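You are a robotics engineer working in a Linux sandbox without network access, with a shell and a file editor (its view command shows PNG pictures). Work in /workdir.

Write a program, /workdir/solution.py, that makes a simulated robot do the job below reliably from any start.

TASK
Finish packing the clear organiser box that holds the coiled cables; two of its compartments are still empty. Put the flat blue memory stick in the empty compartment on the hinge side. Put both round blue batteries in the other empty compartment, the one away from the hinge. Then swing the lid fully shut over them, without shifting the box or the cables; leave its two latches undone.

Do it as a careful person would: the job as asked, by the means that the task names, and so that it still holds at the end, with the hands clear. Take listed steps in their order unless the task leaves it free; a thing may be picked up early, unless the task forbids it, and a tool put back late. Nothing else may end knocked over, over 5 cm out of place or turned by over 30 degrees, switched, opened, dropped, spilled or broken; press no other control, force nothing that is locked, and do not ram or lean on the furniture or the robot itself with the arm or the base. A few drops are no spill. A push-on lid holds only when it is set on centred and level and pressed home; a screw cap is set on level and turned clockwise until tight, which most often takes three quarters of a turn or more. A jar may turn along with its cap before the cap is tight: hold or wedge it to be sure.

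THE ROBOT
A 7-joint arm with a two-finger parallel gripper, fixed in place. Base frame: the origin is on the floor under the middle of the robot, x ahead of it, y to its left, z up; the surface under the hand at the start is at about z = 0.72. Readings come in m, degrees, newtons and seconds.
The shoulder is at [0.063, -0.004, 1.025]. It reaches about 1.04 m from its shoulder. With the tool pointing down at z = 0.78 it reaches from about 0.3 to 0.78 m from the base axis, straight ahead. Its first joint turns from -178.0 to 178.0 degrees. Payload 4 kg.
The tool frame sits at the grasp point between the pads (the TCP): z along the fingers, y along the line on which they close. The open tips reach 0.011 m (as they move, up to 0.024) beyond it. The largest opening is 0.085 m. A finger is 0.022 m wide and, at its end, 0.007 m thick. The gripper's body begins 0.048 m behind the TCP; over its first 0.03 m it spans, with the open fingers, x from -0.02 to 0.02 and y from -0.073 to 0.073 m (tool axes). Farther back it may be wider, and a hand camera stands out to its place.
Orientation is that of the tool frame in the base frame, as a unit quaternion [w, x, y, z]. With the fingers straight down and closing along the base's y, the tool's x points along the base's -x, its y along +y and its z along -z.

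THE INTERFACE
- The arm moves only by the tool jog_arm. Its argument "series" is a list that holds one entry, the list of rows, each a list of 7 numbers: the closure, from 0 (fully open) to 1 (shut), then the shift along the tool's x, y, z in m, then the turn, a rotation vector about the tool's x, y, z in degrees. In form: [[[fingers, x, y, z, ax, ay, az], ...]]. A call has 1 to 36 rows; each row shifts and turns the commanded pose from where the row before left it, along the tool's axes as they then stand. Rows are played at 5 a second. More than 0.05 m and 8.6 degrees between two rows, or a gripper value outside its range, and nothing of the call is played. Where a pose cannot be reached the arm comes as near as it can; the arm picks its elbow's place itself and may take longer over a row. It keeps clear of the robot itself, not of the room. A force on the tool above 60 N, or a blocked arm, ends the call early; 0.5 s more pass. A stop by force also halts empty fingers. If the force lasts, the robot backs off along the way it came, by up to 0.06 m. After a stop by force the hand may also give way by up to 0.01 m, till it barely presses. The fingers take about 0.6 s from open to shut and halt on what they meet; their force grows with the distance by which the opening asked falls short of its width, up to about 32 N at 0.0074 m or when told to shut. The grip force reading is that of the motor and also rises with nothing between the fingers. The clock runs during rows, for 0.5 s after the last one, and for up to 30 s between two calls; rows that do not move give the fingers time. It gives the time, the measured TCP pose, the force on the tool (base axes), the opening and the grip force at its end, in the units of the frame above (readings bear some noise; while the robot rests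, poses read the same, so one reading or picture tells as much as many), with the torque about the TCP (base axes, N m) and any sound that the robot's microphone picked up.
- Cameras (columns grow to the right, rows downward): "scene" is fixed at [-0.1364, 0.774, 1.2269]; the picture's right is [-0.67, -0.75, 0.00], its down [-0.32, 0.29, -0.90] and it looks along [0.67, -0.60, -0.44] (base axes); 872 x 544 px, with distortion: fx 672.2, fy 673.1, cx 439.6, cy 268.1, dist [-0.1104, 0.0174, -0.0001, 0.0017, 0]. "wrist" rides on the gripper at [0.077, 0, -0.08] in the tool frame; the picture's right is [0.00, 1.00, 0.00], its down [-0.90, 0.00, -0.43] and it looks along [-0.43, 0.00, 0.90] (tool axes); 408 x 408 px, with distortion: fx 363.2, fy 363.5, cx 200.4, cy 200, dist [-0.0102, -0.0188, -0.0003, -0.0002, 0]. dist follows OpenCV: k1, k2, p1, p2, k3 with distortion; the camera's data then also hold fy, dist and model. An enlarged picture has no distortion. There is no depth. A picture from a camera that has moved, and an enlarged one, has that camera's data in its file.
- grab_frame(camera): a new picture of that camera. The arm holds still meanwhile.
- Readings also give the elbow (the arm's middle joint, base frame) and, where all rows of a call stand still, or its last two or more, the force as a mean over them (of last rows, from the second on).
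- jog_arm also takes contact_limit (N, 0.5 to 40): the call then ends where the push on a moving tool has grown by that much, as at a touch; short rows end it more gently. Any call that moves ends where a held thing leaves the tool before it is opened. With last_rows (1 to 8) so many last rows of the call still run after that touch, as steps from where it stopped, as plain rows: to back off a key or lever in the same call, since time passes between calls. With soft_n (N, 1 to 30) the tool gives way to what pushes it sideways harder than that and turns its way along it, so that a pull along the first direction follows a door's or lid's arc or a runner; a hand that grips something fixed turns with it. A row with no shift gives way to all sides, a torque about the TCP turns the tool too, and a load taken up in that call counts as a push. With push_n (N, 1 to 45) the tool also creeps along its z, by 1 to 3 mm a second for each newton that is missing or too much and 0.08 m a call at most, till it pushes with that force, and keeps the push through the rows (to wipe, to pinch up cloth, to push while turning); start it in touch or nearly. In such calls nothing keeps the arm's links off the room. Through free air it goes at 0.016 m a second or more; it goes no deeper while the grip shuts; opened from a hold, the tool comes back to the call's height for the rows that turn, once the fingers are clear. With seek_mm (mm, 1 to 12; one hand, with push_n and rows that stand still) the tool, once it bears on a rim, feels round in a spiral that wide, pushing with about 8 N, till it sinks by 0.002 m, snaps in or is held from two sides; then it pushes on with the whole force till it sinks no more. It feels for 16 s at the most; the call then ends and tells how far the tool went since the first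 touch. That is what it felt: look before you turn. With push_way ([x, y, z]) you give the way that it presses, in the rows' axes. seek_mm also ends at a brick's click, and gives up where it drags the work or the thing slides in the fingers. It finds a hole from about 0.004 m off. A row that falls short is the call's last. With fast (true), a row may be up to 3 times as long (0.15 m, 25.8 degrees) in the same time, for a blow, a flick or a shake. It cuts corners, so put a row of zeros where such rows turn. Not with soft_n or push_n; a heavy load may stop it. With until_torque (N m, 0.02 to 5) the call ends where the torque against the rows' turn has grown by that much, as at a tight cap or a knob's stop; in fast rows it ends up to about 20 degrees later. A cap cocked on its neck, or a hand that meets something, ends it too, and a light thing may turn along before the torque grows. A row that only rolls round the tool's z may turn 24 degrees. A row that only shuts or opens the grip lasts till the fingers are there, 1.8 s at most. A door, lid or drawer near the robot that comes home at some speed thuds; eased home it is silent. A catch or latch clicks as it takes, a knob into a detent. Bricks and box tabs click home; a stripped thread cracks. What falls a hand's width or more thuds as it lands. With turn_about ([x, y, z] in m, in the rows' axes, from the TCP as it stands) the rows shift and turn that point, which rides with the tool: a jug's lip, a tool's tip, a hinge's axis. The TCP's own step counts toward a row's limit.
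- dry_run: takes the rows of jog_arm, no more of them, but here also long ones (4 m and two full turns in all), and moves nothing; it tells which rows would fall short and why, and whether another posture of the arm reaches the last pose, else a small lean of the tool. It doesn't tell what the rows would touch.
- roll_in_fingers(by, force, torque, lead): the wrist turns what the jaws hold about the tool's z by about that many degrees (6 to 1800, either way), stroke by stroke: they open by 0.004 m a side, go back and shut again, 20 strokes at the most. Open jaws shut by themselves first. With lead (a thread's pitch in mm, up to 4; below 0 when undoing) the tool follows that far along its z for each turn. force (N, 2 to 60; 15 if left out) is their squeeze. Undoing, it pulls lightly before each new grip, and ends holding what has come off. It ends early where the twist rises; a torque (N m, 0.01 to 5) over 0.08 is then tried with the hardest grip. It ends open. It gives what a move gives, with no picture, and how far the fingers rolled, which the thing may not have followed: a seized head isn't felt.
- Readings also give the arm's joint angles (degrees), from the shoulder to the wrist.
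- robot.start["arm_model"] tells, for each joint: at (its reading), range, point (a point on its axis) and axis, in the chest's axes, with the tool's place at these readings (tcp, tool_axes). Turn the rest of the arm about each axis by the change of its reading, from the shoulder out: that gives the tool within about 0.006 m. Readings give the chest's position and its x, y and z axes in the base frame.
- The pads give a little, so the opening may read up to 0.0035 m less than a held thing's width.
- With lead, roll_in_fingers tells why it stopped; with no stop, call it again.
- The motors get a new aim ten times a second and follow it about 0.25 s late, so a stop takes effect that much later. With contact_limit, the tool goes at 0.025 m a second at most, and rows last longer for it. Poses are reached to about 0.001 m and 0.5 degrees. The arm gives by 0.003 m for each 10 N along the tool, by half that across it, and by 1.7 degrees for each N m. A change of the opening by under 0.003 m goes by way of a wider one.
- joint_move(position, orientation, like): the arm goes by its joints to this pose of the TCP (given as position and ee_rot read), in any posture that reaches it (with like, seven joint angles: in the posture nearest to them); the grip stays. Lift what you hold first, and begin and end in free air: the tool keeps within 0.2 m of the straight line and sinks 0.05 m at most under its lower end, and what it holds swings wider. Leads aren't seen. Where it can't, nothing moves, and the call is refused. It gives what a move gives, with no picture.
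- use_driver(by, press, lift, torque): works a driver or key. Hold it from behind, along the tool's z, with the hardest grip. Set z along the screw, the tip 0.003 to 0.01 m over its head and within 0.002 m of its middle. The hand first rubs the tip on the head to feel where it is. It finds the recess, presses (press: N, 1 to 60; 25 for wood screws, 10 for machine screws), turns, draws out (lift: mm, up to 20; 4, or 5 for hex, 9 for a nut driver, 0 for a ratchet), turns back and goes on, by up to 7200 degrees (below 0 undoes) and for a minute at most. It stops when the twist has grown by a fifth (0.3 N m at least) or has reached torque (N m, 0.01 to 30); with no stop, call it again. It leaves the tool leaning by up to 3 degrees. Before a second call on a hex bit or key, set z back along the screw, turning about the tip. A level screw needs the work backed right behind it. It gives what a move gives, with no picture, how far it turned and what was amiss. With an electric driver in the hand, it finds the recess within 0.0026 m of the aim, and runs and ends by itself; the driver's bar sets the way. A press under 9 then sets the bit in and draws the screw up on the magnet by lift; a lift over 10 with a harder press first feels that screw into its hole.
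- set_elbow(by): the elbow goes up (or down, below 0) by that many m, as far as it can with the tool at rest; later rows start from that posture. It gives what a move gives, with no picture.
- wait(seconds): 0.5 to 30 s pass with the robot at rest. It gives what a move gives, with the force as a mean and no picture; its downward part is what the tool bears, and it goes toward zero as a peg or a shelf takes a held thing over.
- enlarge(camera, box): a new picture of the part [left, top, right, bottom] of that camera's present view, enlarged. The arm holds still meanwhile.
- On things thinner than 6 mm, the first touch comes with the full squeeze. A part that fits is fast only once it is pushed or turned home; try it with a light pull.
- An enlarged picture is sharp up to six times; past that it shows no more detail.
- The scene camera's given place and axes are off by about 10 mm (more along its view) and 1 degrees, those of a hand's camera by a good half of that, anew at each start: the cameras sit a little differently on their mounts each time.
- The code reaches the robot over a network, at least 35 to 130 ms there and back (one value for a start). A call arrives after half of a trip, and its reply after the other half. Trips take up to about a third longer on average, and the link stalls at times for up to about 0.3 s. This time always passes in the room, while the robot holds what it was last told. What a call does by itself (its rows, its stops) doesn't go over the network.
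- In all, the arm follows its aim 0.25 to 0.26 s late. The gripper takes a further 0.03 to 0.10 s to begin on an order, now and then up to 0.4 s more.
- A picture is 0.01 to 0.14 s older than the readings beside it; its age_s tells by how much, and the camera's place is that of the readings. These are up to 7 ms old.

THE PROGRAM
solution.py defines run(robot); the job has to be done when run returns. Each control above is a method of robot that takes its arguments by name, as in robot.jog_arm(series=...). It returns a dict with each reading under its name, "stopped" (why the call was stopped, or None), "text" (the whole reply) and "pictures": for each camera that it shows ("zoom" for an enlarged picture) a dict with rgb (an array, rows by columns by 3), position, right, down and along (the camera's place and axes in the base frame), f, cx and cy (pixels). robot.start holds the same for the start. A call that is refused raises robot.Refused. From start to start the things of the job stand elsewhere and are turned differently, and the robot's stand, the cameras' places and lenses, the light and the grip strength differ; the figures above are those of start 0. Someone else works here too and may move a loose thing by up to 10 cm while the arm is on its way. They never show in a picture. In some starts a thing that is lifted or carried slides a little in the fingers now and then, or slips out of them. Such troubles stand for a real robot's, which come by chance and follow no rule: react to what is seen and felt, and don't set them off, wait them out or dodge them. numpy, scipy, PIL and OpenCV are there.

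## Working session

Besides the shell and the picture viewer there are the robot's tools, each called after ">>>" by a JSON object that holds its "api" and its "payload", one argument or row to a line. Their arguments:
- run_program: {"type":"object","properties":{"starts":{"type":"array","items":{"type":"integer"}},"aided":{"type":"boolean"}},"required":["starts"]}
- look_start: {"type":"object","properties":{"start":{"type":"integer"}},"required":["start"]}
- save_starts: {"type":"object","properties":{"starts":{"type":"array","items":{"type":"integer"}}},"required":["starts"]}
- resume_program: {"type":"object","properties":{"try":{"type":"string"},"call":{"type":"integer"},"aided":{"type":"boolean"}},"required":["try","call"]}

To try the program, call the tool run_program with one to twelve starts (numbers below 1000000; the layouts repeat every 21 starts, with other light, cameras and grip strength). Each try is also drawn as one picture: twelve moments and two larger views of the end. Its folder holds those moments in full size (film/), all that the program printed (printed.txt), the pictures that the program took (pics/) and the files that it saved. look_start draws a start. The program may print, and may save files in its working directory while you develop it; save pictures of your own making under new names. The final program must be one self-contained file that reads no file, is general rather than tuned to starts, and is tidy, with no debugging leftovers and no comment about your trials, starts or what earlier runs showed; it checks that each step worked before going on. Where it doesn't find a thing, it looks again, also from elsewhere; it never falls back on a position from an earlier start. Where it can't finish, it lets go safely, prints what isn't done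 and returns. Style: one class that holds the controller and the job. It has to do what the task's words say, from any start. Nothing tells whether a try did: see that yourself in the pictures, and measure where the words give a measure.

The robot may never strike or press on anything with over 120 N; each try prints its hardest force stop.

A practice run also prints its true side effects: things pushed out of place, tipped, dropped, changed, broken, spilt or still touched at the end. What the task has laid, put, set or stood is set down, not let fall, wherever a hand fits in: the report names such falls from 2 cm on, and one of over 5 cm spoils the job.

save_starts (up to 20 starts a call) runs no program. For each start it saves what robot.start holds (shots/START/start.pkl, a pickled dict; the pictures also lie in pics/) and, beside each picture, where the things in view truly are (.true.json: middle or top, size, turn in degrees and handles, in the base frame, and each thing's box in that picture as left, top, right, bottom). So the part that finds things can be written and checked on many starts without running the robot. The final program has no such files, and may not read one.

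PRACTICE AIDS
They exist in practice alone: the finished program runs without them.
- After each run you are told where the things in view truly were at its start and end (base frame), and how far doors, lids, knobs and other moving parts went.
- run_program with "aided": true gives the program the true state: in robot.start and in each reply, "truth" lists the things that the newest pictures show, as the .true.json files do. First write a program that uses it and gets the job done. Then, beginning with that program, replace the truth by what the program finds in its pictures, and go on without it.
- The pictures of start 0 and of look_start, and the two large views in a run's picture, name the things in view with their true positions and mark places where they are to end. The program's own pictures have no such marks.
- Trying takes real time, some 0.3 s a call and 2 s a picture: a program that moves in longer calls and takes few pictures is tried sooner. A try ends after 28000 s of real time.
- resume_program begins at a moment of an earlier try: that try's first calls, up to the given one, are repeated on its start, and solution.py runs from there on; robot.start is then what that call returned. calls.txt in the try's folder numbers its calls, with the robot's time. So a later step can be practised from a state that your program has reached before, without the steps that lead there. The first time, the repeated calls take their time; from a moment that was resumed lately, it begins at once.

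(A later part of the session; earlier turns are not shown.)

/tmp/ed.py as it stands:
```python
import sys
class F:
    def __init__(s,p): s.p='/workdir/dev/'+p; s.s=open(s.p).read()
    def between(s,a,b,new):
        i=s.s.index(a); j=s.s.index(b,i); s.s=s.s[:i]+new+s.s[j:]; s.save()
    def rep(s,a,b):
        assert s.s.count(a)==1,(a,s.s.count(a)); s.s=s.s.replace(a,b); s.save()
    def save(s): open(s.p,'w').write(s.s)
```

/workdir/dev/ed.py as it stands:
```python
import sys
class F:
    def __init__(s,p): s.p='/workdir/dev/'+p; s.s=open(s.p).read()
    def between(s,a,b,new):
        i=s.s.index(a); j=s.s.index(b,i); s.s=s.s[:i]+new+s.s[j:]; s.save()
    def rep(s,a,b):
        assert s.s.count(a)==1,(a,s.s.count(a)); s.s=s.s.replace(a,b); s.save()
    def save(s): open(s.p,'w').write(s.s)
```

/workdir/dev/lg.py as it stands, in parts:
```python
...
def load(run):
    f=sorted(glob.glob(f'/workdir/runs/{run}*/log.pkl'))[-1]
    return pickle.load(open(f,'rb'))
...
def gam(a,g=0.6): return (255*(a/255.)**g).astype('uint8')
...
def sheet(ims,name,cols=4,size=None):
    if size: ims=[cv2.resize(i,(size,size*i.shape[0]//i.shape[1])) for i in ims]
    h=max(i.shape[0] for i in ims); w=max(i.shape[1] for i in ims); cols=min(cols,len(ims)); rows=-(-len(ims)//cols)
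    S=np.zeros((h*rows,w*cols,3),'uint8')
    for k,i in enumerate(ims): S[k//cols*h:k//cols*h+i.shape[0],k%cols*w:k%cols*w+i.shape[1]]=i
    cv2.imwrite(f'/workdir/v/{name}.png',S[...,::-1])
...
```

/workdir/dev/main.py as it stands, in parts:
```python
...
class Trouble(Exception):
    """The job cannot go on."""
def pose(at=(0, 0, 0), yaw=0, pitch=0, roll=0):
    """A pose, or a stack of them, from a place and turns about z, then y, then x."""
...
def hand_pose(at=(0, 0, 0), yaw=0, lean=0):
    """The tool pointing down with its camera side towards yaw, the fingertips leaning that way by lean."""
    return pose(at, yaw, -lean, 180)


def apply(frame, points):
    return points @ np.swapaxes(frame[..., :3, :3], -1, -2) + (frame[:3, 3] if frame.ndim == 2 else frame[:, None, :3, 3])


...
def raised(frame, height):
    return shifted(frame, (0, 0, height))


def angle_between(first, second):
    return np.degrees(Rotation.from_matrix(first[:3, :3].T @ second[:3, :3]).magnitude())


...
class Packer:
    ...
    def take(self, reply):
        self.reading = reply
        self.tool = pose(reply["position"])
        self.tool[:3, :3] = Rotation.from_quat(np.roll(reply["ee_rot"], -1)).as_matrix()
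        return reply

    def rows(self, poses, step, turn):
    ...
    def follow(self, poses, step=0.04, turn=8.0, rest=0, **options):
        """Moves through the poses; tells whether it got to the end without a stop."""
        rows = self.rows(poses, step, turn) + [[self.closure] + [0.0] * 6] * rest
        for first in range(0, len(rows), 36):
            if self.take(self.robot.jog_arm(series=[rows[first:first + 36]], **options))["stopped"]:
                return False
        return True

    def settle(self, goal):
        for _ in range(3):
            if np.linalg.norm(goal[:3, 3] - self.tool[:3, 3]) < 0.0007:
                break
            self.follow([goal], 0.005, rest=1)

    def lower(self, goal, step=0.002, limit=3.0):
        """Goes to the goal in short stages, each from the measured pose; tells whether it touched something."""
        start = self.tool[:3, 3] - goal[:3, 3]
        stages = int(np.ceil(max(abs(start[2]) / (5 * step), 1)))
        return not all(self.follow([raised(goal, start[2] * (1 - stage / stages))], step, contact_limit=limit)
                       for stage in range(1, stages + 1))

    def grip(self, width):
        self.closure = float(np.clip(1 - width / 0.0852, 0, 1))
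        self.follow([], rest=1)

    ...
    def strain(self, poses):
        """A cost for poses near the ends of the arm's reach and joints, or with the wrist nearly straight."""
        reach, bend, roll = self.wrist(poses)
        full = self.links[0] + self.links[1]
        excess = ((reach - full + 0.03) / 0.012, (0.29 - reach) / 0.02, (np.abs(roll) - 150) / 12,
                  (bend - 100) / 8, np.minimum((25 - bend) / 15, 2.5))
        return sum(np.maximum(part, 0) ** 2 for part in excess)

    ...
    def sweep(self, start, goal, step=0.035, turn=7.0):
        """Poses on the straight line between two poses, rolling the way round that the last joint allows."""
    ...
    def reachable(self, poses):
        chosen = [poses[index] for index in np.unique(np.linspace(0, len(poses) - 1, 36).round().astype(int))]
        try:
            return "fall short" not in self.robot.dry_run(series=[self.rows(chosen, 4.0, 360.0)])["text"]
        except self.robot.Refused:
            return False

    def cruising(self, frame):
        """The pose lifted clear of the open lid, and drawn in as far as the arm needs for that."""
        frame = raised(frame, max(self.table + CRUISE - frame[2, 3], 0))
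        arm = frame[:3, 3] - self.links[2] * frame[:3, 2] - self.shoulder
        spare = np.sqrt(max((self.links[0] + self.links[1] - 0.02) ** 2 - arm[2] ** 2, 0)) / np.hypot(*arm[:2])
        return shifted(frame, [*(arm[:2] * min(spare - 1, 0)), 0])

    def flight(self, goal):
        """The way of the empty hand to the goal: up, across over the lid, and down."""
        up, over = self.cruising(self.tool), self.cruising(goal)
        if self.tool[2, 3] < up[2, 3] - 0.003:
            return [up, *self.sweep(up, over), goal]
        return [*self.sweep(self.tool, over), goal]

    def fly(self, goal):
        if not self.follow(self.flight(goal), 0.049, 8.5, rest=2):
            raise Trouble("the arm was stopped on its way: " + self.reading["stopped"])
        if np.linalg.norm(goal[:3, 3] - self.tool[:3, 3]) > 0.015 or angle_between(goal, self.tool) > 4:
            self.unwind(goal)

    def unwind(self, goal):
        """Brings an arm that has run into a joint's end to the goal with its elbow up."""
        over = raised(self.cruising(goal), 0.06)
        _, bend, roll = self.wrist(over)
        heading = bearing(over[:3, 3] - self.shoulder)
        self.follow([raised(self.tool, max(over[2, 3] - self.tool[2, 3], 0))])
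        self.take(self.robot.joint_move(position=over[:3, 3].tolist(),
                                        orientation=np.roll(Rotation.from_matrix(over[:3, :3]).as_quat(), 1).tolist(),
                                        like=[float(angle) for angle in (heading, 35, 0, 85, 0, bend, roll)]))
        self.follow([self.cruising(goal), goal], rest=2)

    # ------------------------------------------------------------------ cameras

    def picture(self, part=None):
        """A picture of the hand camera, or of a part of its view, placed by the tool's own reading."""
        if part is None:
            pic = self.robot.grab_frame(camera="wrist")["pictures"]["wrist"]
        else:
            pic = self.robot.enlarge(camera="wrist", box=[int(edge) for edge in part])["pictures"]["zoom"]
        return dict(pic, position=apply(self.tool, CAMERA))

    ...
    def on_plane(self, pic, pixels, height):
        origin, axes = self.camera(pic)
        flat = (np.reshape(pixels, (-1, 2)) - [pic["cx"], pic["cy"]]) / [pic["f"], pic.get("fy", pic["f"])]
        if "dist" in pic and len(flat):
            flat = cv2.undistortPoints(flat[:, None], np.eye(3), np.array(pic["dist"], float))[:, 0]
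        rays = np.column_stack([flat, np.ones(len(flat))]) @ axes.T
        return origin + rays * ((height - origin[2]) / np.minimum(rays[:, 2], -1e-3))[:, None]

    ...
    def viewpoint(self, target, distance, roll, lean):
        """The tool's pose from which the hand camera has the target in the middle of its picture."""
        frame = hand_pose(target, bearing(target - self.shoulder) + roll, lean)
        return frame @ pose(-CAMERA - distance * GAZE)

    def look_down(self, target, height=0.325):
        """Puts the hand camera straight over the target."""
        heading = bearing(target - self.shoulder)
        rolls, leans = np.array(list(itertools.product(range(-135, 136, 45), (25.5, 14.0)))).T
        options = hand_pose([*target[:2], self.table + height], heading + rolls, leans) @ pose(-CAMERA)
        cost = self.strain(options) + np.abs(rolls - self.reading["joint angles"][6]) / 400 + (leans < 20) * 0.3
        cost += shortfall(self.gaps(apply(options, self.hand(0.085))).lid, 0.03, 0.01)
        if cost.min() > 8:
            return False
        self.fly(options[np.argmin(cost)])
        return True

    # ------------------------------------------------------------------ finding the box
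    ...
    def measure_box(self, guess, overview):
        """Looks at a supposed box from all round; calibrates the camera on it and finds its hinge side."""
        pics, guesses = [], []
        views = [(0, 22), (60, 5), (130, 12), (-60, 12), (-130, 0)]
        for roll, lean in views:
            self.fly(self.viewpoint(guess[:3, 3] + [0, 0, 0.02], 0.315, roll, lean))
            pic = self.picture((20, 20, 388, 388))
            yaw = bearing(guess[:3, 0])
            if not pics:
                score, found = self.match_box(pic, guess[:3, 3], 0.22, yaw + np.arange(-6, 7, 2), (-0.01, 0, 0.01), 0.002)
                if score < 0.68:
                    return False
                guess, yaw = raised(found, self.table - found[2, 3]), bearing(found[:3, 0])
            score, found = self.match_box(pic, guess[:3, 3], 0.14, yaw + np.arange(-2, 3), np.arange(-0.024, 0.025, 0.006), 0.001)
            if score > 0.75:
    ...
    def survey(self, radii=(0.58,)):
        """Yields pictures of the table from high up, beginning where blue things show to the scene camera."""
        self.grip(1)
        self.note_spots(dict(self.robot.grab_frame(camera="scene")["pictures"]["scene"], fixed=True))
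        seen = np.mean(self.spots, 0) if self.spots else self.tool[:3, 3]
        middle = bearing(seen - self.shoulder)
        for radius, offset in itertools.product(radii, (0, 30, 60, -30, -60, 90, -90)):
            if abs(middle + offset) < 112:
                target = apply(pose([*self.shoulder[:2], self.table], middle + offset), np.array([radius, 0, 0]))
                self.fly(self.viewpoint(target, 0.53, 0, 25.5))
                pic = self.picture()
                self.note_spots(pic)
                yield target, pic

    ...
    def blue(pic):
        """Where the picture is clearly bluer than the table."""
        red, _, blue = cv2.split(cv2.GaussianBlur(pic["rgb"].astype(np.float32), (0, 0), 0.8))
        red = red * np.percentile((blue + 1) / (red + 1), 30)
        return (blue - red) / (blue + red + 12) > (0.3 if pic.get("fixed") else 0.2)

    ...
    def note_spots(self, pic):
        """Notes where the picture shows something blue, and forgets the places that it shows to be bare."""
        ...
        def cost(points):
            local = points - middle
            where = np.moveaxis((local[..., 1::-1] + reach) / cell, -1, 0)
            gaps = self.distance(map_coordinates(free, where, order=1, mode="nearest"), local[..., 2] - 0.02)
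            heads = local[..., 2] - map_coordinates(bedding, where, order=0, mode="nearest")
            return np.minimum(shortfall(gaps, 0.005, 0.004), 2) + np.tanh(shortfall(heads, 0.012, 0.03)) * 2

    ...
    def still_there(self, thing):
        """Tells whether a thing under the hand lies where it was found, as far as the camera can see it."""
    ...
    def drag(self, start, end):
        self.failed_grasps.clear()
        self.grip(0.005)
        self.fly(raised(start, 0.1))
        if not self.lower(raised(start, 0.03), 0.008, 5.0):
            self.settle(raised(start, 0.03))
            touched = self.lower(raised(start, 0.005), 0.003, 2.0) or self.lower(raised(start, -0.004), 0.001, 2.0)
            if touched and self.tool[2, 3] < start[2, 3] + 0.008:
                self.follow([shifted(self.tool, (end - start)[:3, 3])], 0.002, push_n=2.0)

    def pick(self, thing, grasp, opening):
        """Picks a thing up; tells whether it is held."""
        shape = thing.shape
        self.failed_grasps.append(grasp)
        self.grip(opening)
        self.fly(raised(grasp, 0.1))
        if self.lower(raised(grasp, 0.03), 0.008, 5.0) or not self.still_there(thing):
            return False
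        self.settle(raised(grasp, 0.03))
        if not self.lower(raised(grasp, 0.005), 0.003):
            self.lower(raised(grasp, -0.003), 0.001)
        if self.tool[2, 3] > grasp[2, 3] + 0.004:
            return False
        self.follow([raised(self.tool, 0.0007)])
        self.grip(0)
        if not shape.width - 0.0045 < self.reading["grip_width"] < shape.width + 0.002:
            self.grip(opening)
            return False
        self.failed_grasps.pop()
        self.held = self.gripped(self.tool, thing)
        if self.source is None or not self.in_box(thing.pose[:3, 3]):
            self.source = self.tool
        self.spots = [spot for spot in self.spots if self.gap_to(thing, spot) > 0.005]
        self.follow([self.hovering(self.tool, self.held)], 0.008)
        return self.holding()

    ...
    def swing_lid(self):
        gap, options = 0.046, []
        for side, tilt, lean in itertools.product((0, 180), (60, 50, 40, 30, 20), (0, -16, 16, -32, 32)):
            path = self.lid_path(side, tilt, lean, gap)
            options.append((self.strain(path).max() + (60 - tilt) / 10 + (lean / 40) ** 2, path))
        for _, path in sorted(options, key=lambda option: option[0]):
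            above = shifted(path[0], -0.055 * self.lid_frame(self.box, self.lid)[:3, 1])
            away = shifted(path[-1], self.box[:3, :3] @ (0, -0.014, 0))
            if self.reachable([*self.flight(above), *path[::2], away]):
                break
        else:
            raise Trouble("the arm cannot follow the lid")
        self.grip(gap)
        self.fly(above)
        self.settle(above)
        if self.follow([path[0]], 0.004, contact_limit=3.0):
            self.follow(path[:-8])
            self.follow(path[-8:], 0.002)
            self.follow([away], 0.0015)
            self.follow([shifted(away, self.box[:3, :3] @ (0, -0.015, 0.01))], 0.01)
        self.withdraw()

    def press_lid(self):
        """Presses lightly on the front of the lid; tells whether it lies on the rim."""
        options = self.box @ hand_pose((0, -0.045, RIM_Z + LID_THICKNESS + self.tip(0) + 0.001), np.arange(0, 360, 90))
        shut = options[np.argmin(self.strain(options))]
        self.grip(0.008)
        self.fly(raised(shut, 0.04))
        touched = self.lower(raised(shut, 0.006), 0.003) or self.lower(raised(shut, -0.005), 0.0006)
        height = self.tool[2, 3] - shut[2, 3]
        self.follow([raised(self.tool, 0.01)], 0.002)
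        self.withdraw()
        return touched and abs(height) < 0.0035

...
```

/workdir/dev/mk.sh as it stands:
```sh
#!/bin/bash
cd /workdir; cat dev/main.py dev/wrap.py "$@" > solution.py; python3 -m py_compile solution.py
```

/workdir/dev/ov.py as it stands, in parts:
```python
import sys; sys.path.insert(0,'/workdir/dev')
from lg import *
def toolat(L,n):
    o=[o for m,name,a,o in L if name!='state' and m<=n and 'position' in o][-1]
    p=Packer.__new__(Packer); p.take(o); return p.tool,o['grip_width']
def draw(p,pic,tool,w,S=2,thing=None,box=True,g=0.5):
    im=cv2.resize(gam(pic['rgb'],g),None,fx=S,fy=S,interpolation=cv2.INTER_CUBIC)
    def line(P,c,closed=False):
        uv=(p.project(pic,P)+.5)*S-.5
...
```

View /workdir/runs/022_start39/film.png

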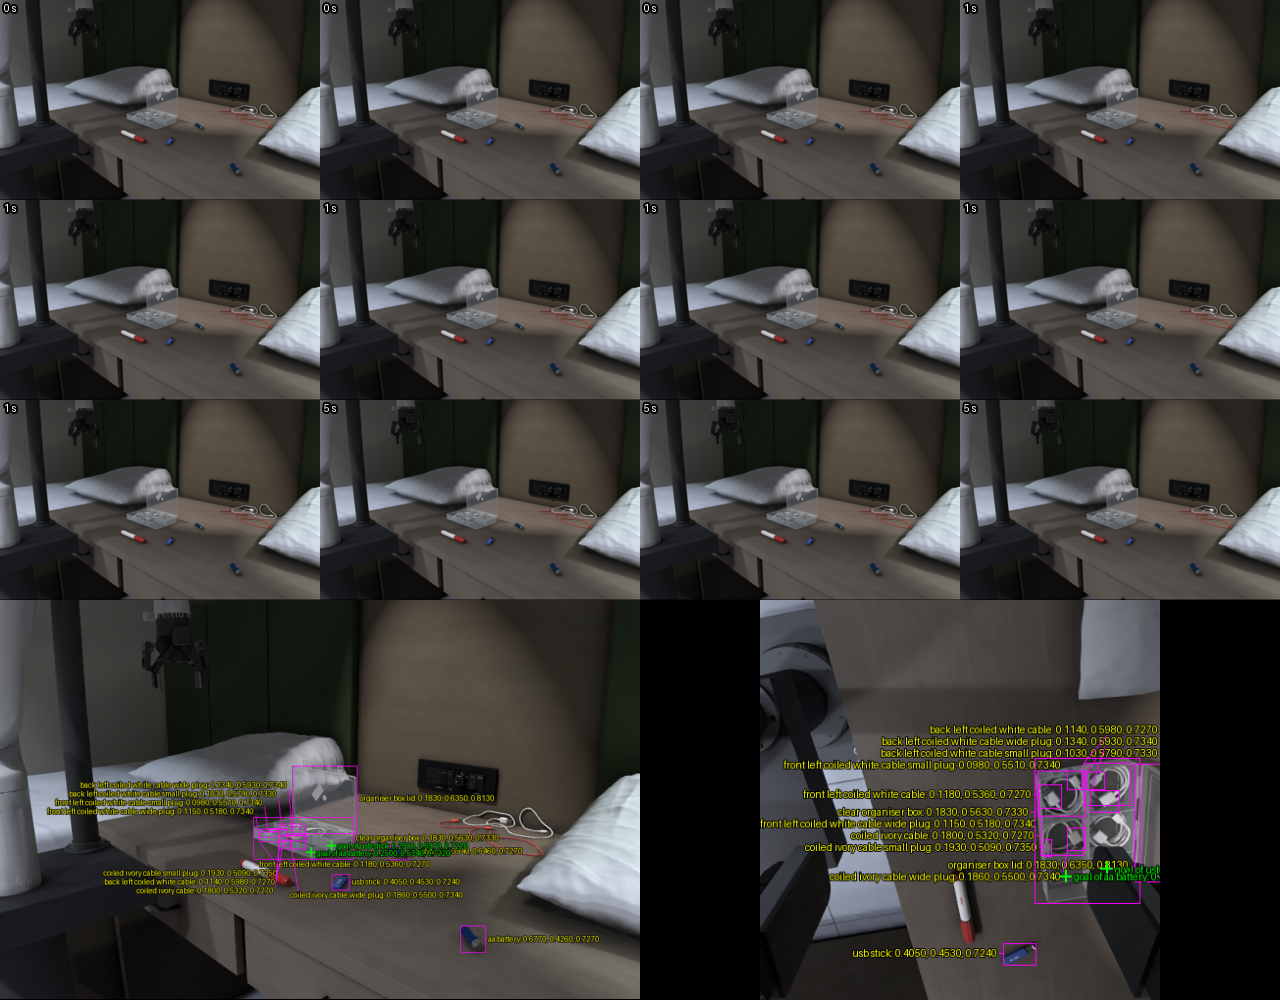

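```bash
cd /workdir; cat > dev/x_body.py <<'EOF'
def custom(job):
    job.note_spots(dict(job.robot.grab_frame(camera="scene")["pictures"]["scene"], fixed=True)); print('spots', np.round(job.spots, 2).tolist())
    at = lambda h, r, z: hand_pose(apply(pose([*job.shoulder[:2], 0.72], h), np.array([r, 0, z])), h)
    job.follow(job.sweep(job.tool, at(60, 0.45, 0.3)), rest=2); print(job.reading['joint angles'])
    for r in (0.33, 0.42, 0.52, 0.62):
        out = []
        for z in (0.03, 0.15, 0.25, 0.35, 0.45):
            path = [at(h, r, z) for h in range(60, 140, 4)]
            t = job.robot.r.dry_run(series=[job.rows(path, 4.0, 360.0)])['text']
            import re
            m = re.search(r'row[s]? (\d+)', t) if 'fall short' in t else None
            out.append((z, 56 + 4 * int(m[1]) if m else '-', 'B' if 'body' in t else ''))
        print(r, out)
    print(t[:400])
EOF
dev/mk.sh dev/x_body.py; python3 - <<'EOF'
import sys; sys.path.insert(0,'/workdir/dev')
from lg import *
ims=[gam(cv2.imread(f'/workdir/runs/{r}/pics/000_scene.png')[...,::-1]) for r in ('022_start39','020_start33','020_start41','022_start37','022_start29','020_start31')]
sheet(ims,'s',3,560)
EOF
```

```text
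(no output)
```

>>> {"api": "run_program", "payload": {
  "starts": [39,35],
  "aided": true
}}

```text
start 39: the program ran to its end; ended at 7 s after 22 calls; force stops 0; side effects: none; picture: runs/023_start39/film.png
truly, at the start (base frame, m): usb stick middle [0.405, 0.453, 0.724], turned 114.0 degrees; organiser box back right compartment top [0.25, 0.597, 0.722], turned 0.0 degrees; aa battery middle [0.394, 0.646, 0.727], turned 160.0 degrees; organiser box front right compartment top [0.25, 0.534, 0.722], turned 0.0 degrees; aa battery middle [0.677, 0.426, 0.727], turned 142.0 degrees; organiser box lid middle [0.183, 0.635, 0.813], turned to 88.1 degrees (shut 0.0, open 200.0); front left coiled white cable wide plug middle [0.115, 0.518, 0.734], turned 122.0 degrees; front left coiled white cable small plug middle [0.098, 0.551, 0.734], turned 118.0 degrees; front left coiled white cable middle [0.118, 0.536, 0.727]; back left coiled white cable small plug middle [0.103, 0.579, 0.733], turned -137.0 degrees; coiled ivory cable small plug middle [0.193, 0.509, 0.735], turned -92.0 degrees; coiled ivory cable middle [0.18, 0.532, 0.727]; back left coiled white cable wide plug middle [0.134, 0.593, 0.734], turned -151.0 degrees; back left coiled white cable middle [0.114, 0.598, 0.727]; coiled ivory cable wide plug middle [0.186, 0.55, 0.734], turned -65.0 degrees; clear organiser box middle [0.183, 0.563, 0.733], turned 0.0 degrees
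truly, at the end (base frame, m): usb stick middle [0.405, 0.453, 0.724], turned 114.0 degrees; organiser box back right compartment top [0.25, 0.597, 0.722], turned 0.0 degrees; aa battery middle [0.394, 0.646, 0.727], turned 160.0 degrees; organiser box front right compartment top [0.25, 0.534, 0.722], turned 0.0 degrees; aa battery middle [0.677, 0.426, 0.727], turned 142.0 degrees; organiser box lid middle [0.183, 0.635, 0.813], turned to 88.1 degrees (shut 0.0, open 200.0); marker pen middle [0.283, 0.375, 0.729], turned 0.0 degrees; coiled ivory cable small plug middle [0.193, 0.509, 0.735], turned -92.0 degrees; coiled ivory cable middle [0.18, 0.532, 0.727]; coiled ivory cable wide plug middle [0.186, 0.55, 0.734], turned -65.0 degrees; clear organiser box middle [0.183, 0.563, 0.733], turned 0.0 degrees; front left coiled white cable wide plug middle [0.115, 0.518, 0.734], turned 122.0 degrees; back middle coiled white cable wide plug middle [0.189, 0.583, 0.734], turned 132.0 degrees; front left coiled white cable middle [0.118, 0.536, 0.727]; back middle coiled white cable middle [0.185, 0.599, 0.727]; back middle coiled white cable small plug middle [0.163, 0.608, 0.737], turned 131.0 degrees
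truly, parts that move: organiser box lid turns from 0 (shut) to 200 (open) degrees: 88.1 at the start, 88.1 to 88.1 on the way, 88.1 at the end
spots []
[66.6, 20.6, 10.3, 86.3, -3.9, 73.3, 4.2]
0.33 [(0.03, '-', ''), (0.15, '-', ''), (0.25, '-', ''), (0.35, 136, 'B'), (0.45, 108, 'B')]
0.42 [(0.03, '-', ''), (0.15, '-', ''), (0.25, '-', ''), (0.35, '-', ''), (0.45, '-', '')]
0.52 [(0.03, '-', ''), (0.15, '-', ''), (0.25, '-', ''), (0.35, '-', ''), (0.45, '-', '')]
0.62 [(0.03, '-', ''), (0.15, '-', ''), (0.25, '-', ''), (0.35, '-', ''), (0.45, 60, '')]
would fall short: row 1, 2, 3, 4, 5, 6, 7, 8, 9, 10, 11, 12, 13, 14, 15, 16, 17, 18, 19, 20 (row 1: joint 6 at its end (1 is at the shoulder); short by 0.038 m and 0.0 degrees; no clear posture reaches the last pose from here; it does with the tool turned by [0.0, 30.0, 0.0] degrees about the base axes)

start 35: the program ran to its end; ended at 7 s after 22 calls; force stops 0; side effects: none; picture: runs/023_start35/film.png
truly, at the start (base frame, m): usb stick middle [0.367, 0.674, 0.724], turned 83.0 degrees; organiser box back right compartment top [0.217, 0.608, 0.722], turned 0.0 degrees; aa battery middle [0.458, 0.613, 0.727], turned -96.0 degrees; organiser box front right compartment top [0.217, 0.546, 0.722], turned 0.0 degrees; aa battery middle [0.474, 0.481, 0.727], turned -151.0 degrees; organiser box lid middle [0.15, 0.647, 0.813], turned to 88.0 degrees (shut 0.0, open 200.0); front left coiled white cable wide plug middle [0.082, 0.53, 0.734], turned 121.0 degrees
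truly, at the end (base frame, m): usb stick middle [0.367, 0.674, 0.724], turned 83.0 degrees; organiser box back right compartment top [0.217, 0.608, 0.722], turned 0.0 degrees; aa battery middle [0.458, 0.613, 0.727], turned -96.0 degrees; organiser box front right compartment top [0.217, 0.546, 0.722], turned 0.0 degrees; aa battery middle [0.474, 0.481, 0.727], turned -151.0 degrees; organiser box lid middle [0.15, 0.647, 0.813], turned to 88.0 degrees (shut 0.0, open 200.0); marker pen middle [0.25, 0.387, 0.729], turned 0.0 degrees; coiled ivory cable small plug middle [0.16, 0.521, 0.734], turned -92.0 degrees; coiled ivory cable middle [0.148, 0.544, 0.727]; coiled ivory cable wide plug middle [0.155, 0.563, 0.734], turned -69.0 degrees; clear organiser box middle [0.15, 0.575, 0.733], turned 0.0 degrees; back middle coiled white cable wide plug middle [0.157, 0.596, 0.735], turned 133.0 degrees; front left coiled white cable wide plug middle [0.082, 0.53, 0.734], turned 121.0 degrees; front left coiled white cable middle [0.085, 0.547, 0.727]; back middle coiled white cable middle [0.152, 0.611, 0.727]; back middle coiled white cable small plug middle [0.131, 0.621, 0.738], turned 130.0 degrees
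truly, parts that move: organiser box lid turns from 0 (shut) to 200 (open) degrees: 88 at the start, 88 to 88 on the way, 88 at the end
spots [[0.35, 0.69, 0.73], [0.44, 0.63, 0.73], [0.45, 0.5, 0.73]]
[53.1, 21.0, -9.6, 85.8, 3.5, 73.6, -2.9]
0.33 [(0.03, '-', ''), (0.15, '-', ''), (0.25, '-', ''), (0.35, '-', ''), (0.45, 112, 'B')]
0.42 [(0.03, '-', ''), (0.15, '-', ''), (0.25, '-', ''), (0.35, '-', ''), (0.45, '-', '')]
0.52 [(0.03, '-', ''), (0.15, '-', ''), (0.25, '-', ''), (0.35, '-', ''), (0.45, '-', '')]
0.62 [(0.03, '-', ''), (0.15, '-', ''), (0.25, '-', ''), (0.35, '-', ''), (0.45, 60, '')]
would fall short: row 1, 2, 3, 4, 5, 6, 7, 8, 9, 10, 11, 12, 13, 14, 15, 16, 17, 18, 19, 20 (row 1: joint 6 at its end (1 is at the shoulder); short by 0.037 m and 0.0 degrees; no clear posture reaches the last pose from here; it does with the tool turned by [0.0, 30.0, 0.0] degrees about the base axes)
```

View /workdir/v/s.png

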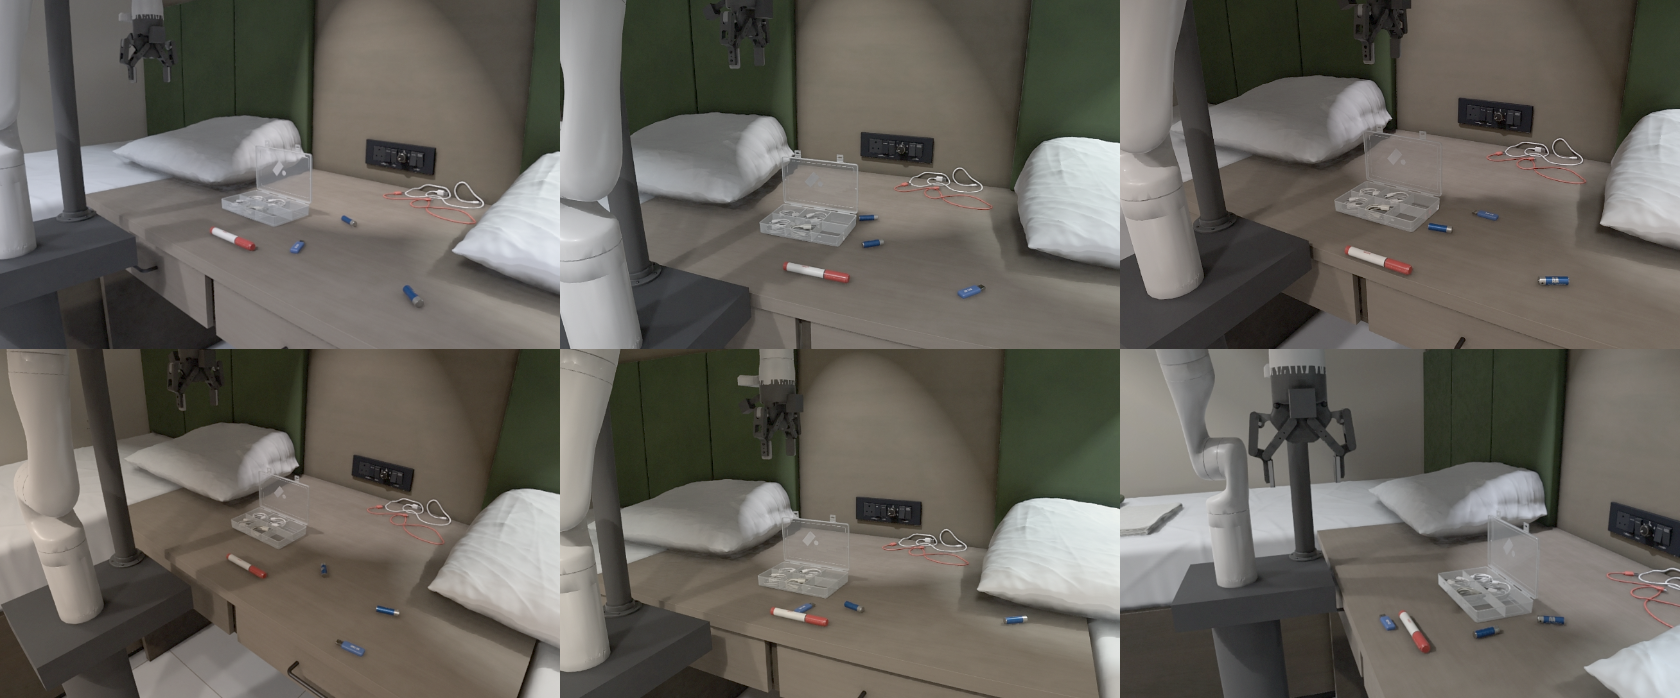

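```bash
cd /workdir; cat > /tmp/sc.py <<'EOF'
import sys,json,glob,re; sys.path.insert(0,'/workdir/dev')
from lg import *
st=pickle.load(open('/workdir/shots/0/start.pkl','rb'))
class R: start=st
p=Packer(R)
def blue(th):
    def f(pic):
        red, _, b = cv2.split(cv2.GaussianBlur(pic["rgb"].astype(np.float32), (0, 0), 0.8))
        red = red * np.percentile((b + 1) / (red + 1), 30)
        return (b - red) / (b + red + 12) > th
    return f
D=[]
for d in sorted(glob.glob('/workdir/runs/0[12][0289]_*')):
    try: L=pickle.load(open(d+'/log.pkl','rb'))
    except Exception: continue
    g=[o for n,name,a,o in L if name=='grab_frame' and a['camera']=='scene']
    if g and 'truth' in g[0]: D.append((d[-11:],dict(list(g[0]['pictures'].values())[0],fixed=True),[t['centre'] for t in g[0]['truth'] if t['name'] in('usb stick','aa battery')]))
for name,pic,T in D:
    out=[]
    for th in (0.3,0.25,0.2,0.16):
        p.blue=blue(th); p.spots=[]; p.note_spots(pic)
        good=sum(any(np.linalg.norm((s-t)[:2])<0.09 for t in T) for s in p.spots); out.append(f'{good}/{len(p.spots)-good}')
    print(name,len(T),*out)
    if name.endswith('39'): print('wall',p.on_plane(pic,[[592,277],[720,322],[490,245]],0.72))
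EOF
python3 /tmp/sc.py
```

```text
/010_start3 3 1/0 1/0 3/0 3/0
/012_start3 3 1/0 1/0 3/0 3/0
018_start11 3 3/0 3/0 3/0 3/1
/018_start2 3 2/0 2/0 2/0 3/0
/018_start5 3 3/0 3/0 3/0 3/1
/018_start7 3 0/0 1/0 2/0 2/0
/019_start1 3 0/0 0/0 0/0 1/0
/019_start4 3 2/0 2/0 3/0 3/0
/019_start5 3 3/0 3/0 3/0 3/1
/019_start6 3 0/0 0/0 0/0 1/0
/019_start7 3 0/0 1/0 2/0 2/0
/019_start9 3 0/0 0/0 1/0 1/0
020_start24 3 3/0 3/0 3/0 3/0
020_start31 3 2/0 2/0 3/0 3/1
020_start33 3 2/0 3/0 3/0 3/0
020_start34 3 2/0 2/0 3/0 3/0
020_start36 3 1/0 2/0 2/0 2/0
020_start41 3 3/0 3/0 3/0 3/1
022_start21 3 1/0 2/0 3/0 3/0
022_start23 3 1/0 2/0 2/0 2/0
022_start29 3 1/0 2/0 2/0 3/0
022_start35 3 3/0 3/0 3/0 3/0
022_start37 3 2/0 2/0 3/0 3/1
022_start39 3 0/0 0/0 2/0 2/0
wall [[ 0.20010653  1.10620058  0.72      ]
 [ 0.54239179  0.97340458  0.72      ]
 [-0.2063801   1.23577769  0.72      ]]
022_start40 3 1/0 1/0 1/0 2/1
022_start53 3 3/0 3/0 3/0 3/0
022_start59 3 2/0 2/0 2/0 2/0
```

```bash
cd /workdir; cat >> /tmp/sc.py <<'EOF'
print()
for i in range(20):
    st=pickle.load(open(f'/workdir/shots/{i}/start.pkl','rb')); pic=dict(st['pictures']['scene'],fixed=True)
    T=json.load(open(f'/workdir/shots/{i}/pics/000_scene.true.json')); T=T if isinstance(T,list) else T['things']
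    T=[t['centre'] for t in T if t['name'] in('usb stick','aa battery')]
    out=[]
    for th in (0.3,0.25,0.2):
        p.blue=blue(th); p.spots=[]; p.note_spots(pic)
        bad=[np.round(s[:2],2).tolist() for s in p.spots if not any(np.linalg.norm((s-t)[:2])<0.09 for t in T)]; out.append(f'{len(p.spots)-len(bad)}/{bad or 0}')
    print(i,len(T),*out,end=' | ')
EOF
python3 /tmp/sc.py | tail -1
```

```text
0 3 1/0 1/0 2/0 | 1 3 0/0 0/0 0/0 | 2 3 2/0 2/0 2/0 | 3 3 1/0 1/0 3/0 | 4 3 2/0 2/0 3/0 | 5 3 3/0 3/0 3/0 | 6 3 0/0 0/0 0/0 | 7 3 0/0 1/0 2/0 | 8 3 2/0 2/0 2/0 | 9 3 0/0 0/0 1/0 | 10 3 1/0 1/0 1/0 | 11 3 3/0 3/0 3/0 | 12 3 3/0 3/0 3/0 | 13 3 1/0 1/0 1/0 | 14 3 1/0 2/0 3/0 | 15 3 2/0 3/0 3/0 | 16 3 3/0 3/0 3/0 | 17 3 2/0 2/0 2/0 | 18 3 2/0 2/0 2/0 | 19 3 2/0 2/0 3/0 | 
```

```bash
cd /workdir/dev; cat > /tmp/e.py <<'EOF'
from ed import F
m=F('main.py')
m.rep('> (0.3 if pic.get("fixed") else 0.2)','> 0.2')
m.between("    def fly(self, goal):","    def unwind(self, goal):",'''    def is_at(self, goal):
        return np.linalg.norm(goal[:3, 3] - self.tool[:3, 3]) < 0.015 and angle_between(goal, self.tool) < 4

    def fly(self, goal):
        """Takes the empty hand to the goal; tells whether it arrived."""
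        if not self.follow(self.flight(goal), 0.049, 8.5, rest=2):
            raise Trouble("the arm was stopped on its way: " + self.reading["stopped"])
        return self.is_at(goal) or self.unwind(goal)

    def visit(self, goals):
        """Flies to the first of the poses that the arm can reach; tells whether it got to one."""
        return any(self.reachable(self.flight(goal)) and self.fly(goal) for goal in goals)

''')
m.between("        self.take(self.robot.joint_move(","    # ------------------------------------------------------------------ cameras",'''        try:
            self.take(self.robot.joint_move(position=over[:3, 3].tolist(),
                                            orientation=np.roll(Rotation.from_matrix(over[:3, :3]).as_quat(), 1).tolist(),
                                            like=[float(angle) for angle in (heading, 35, 0, 85, 0, bend, roll)]))
        except self.robot.Refused:
            return False
        return self.follow([self.cruising(goal), goal], rest=2) and self.is_at(goal)

''')
m.rep('''        """Puts the hand camera straight over the target."""''','''        """Puts the hand camera straight over the target; tells whether it could."""''')
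m.rep('''        if cost.min() > 8:
            return False
        self.fly(options[np.argmin(cost)])
        return True
''','''        return self.visit(options[index] for index in np.argsort(cost) if cost[index] < 8)
''')
m.rep('''        views = [(0, 22), (60, 5), (130, 12), (-60, 12), (-130, 0)]
        for roll, lean in views:
            self.fly(self.viewpoint(guess[:3, 3] + [0, 0, 0.02], 0.315, roll, lean))
''','''        for roll, lean in ((0, 22), (60, 5), (130, 12), (-60, 12), (-130, 0)):
            if not self.visit(self.viewpoint(guess[:3, 3] + [0, 0, 0.02], 0.315, roll * share, lean) for share in (1, 0.75, 0.5)):
                continue
''')
m.rep('''            if abs(middle + offset) < 112:
                target = apply(pose([*self.shoulder[:2], self.table], middle + offset), np.array([radius, 0, 0]))
                self.fly(self.viewpoint(target, 0.53, 0, 25.5))
                pic = self.picture()
''','''            target = apply(pose([*self.shoulder[:2], self.table], middle + offset), np.array([radius, 0, 0]))
            if abs(middle + offset) < 112 and self.visit(self.viewpoint(target, height, 0, 25.5) for height in (0.53, 0.44)):
                pic = self.picture()
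''')
m.rep('''        self.fly(raised(start, 0.1))
        if not self.lower(raised(start, 0.03), 0.008, 5.0):
''','''        if self.fly(raised(start, 0.1)) and not self.lower(raised(start, 0.03), 0.008, 5.0):
''')
m.rep('''        self.fly(raised(grasp, 0.1))
        if self.lower(raised(grasp, 0.03), 0.008, 5.0) or not self.still_there(thing):
''','''        if not self.fly(raised(grasp, 0.1)) or self.lower(raised(grasp, 0.03), 0.008, 5.0) or not self.still_there(thing):
''')
m.rep('''        self.fly(above)
        self.settle(above)
''','''        if not self.fly(above):
            return
        self.settle(above)
''')
m.rep('''        shut = options[np.argmin(self.strain(options))]
        self.grip(0.008)
        self.fly(raised(shut, 0.04))
''','''        self.grip(0.008)
        if not self.visit(raised(options[np.argsort(self.strain(options))], 0.04)):
            return False
        shut = min(options, key=lambda option: angle_between(option, self.tool))
''')
EOF
PYTHONPATH=. python3 /tmp/e.py; cat slides.py; python3 - <<'EOF'
import sys; sys.path.insert(0,'/workdir/dev')
from lg import *
for r in ('022_start59','022_start37','022_start40'):
    L=load(r); H={}
    for n,name,a,o in L:
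        if name!='state':
            for t in o.get('truth',[]):
                if 'cable' in t['name']: H.setdefault(t['name'],[]).append((n,t['centre']))
    for k,v in H.items():
        if np.linalg.norm(np.subtract(v[0][1],v[-1][1]))>0.0035:
            print(r,k,[v[i] for i in range(len(v)) if i==0 or v[i][1]!=v[i-1][1]])
EOF
```

```text
import sys,glob; sys.path.insert(0,'/workdir/dev')
from ov import *
for f in sorted(sum((glob.glob(f'/workdir/runs/{r}*/log.pkl') for r in sys.argv[1:]),[])):
    L=pickle.load(open(f,'rb')); ref=None; out=[]
    for n,name,a,o in L:
        if name!='jog_arm' or 'truth' not in o: continue
        p=Packer.__new__(Packer); p.take(o); t=p.tool
        shut=a['series'][0][-1][0]>.99
        T=[x for x in o['truth'] if x['name'] in('usb stick','aa battery')]
        if not shut or not T:
            if ref is not None: out.append(f"({k} {o['clock']-t0:.0f}s)")
            ref=None; continue
        x=min(T,key=lambda x:np.linalg.norm(x['centre']-t[:3,3])); v=np.array(x['centre']-t[:3,3])@t[:3,:3]*1e3
        if ref is None:
            if o['grip_width']>.005: ref=v; k=x['name'][:3]; t0=o['clock']
            continue
        if o['grip_width']<.005: out.append(f"[{n} LOST {k} after {o['clock']-t0:.0f}s at {x['centre']} tilt {x.get('tilt')}]"); ref=None; continue
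        if np.abs(v-ref).max()>2: out.append(f"[{n} slide {k} {(v-ref).round(1)} tilt {x.get('tilt')} w {o['grip_width']} after {o['clock']-t0:.0f}s]"); ref=v
    first={}; far={}
    for n,name,a,o in L:
        if name=='state': continue
        for x in o.get('truth',[]):
            k=x['name']
            if 'centre' in x and ('cable' in k or 'marker' in k or k=='clear organiser box'):
                c=np.array(x['centre']); first.setdefault(k,c); g='cable' if 'cable' in k else k[-3:]; far[g]=max(far.get(g,0),int(round(np.linalg.norm(c-first[k])*1e3)))
    F=max(np.linalg.norm(o['wrist_force']) for n,name,a,o in L if name!='state' and 'wrist_force' in o)
    print(f.split('/')[-2],*[o for o in out if o[0]=='['],far,'F%.0f'%F)
022_start59 back middle coiled white cable small plug [(5, [0.108, 0.608, 0.738]), (184, [0.109, 0.612, 0.735])]
022_start37 back middle coiled white cable small plug [(7, [0.058, 0.608, 0.738]), (110, [0.058, 0.609, 0.738]), (181, [0.059, 0.61, 0.737]), (195, [0.059, 0.611, 0.736])]
022_start40 front left coiled white cable small plug [(171, [-0.025, 0.551, 0.734]), (180, [-0.025, 0.552, 0.734]), (181, [-0.025, 0.555, 0.734])]
```

```bash
cd /workdir; dev/mk.sh
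```

```text
(no output)
```

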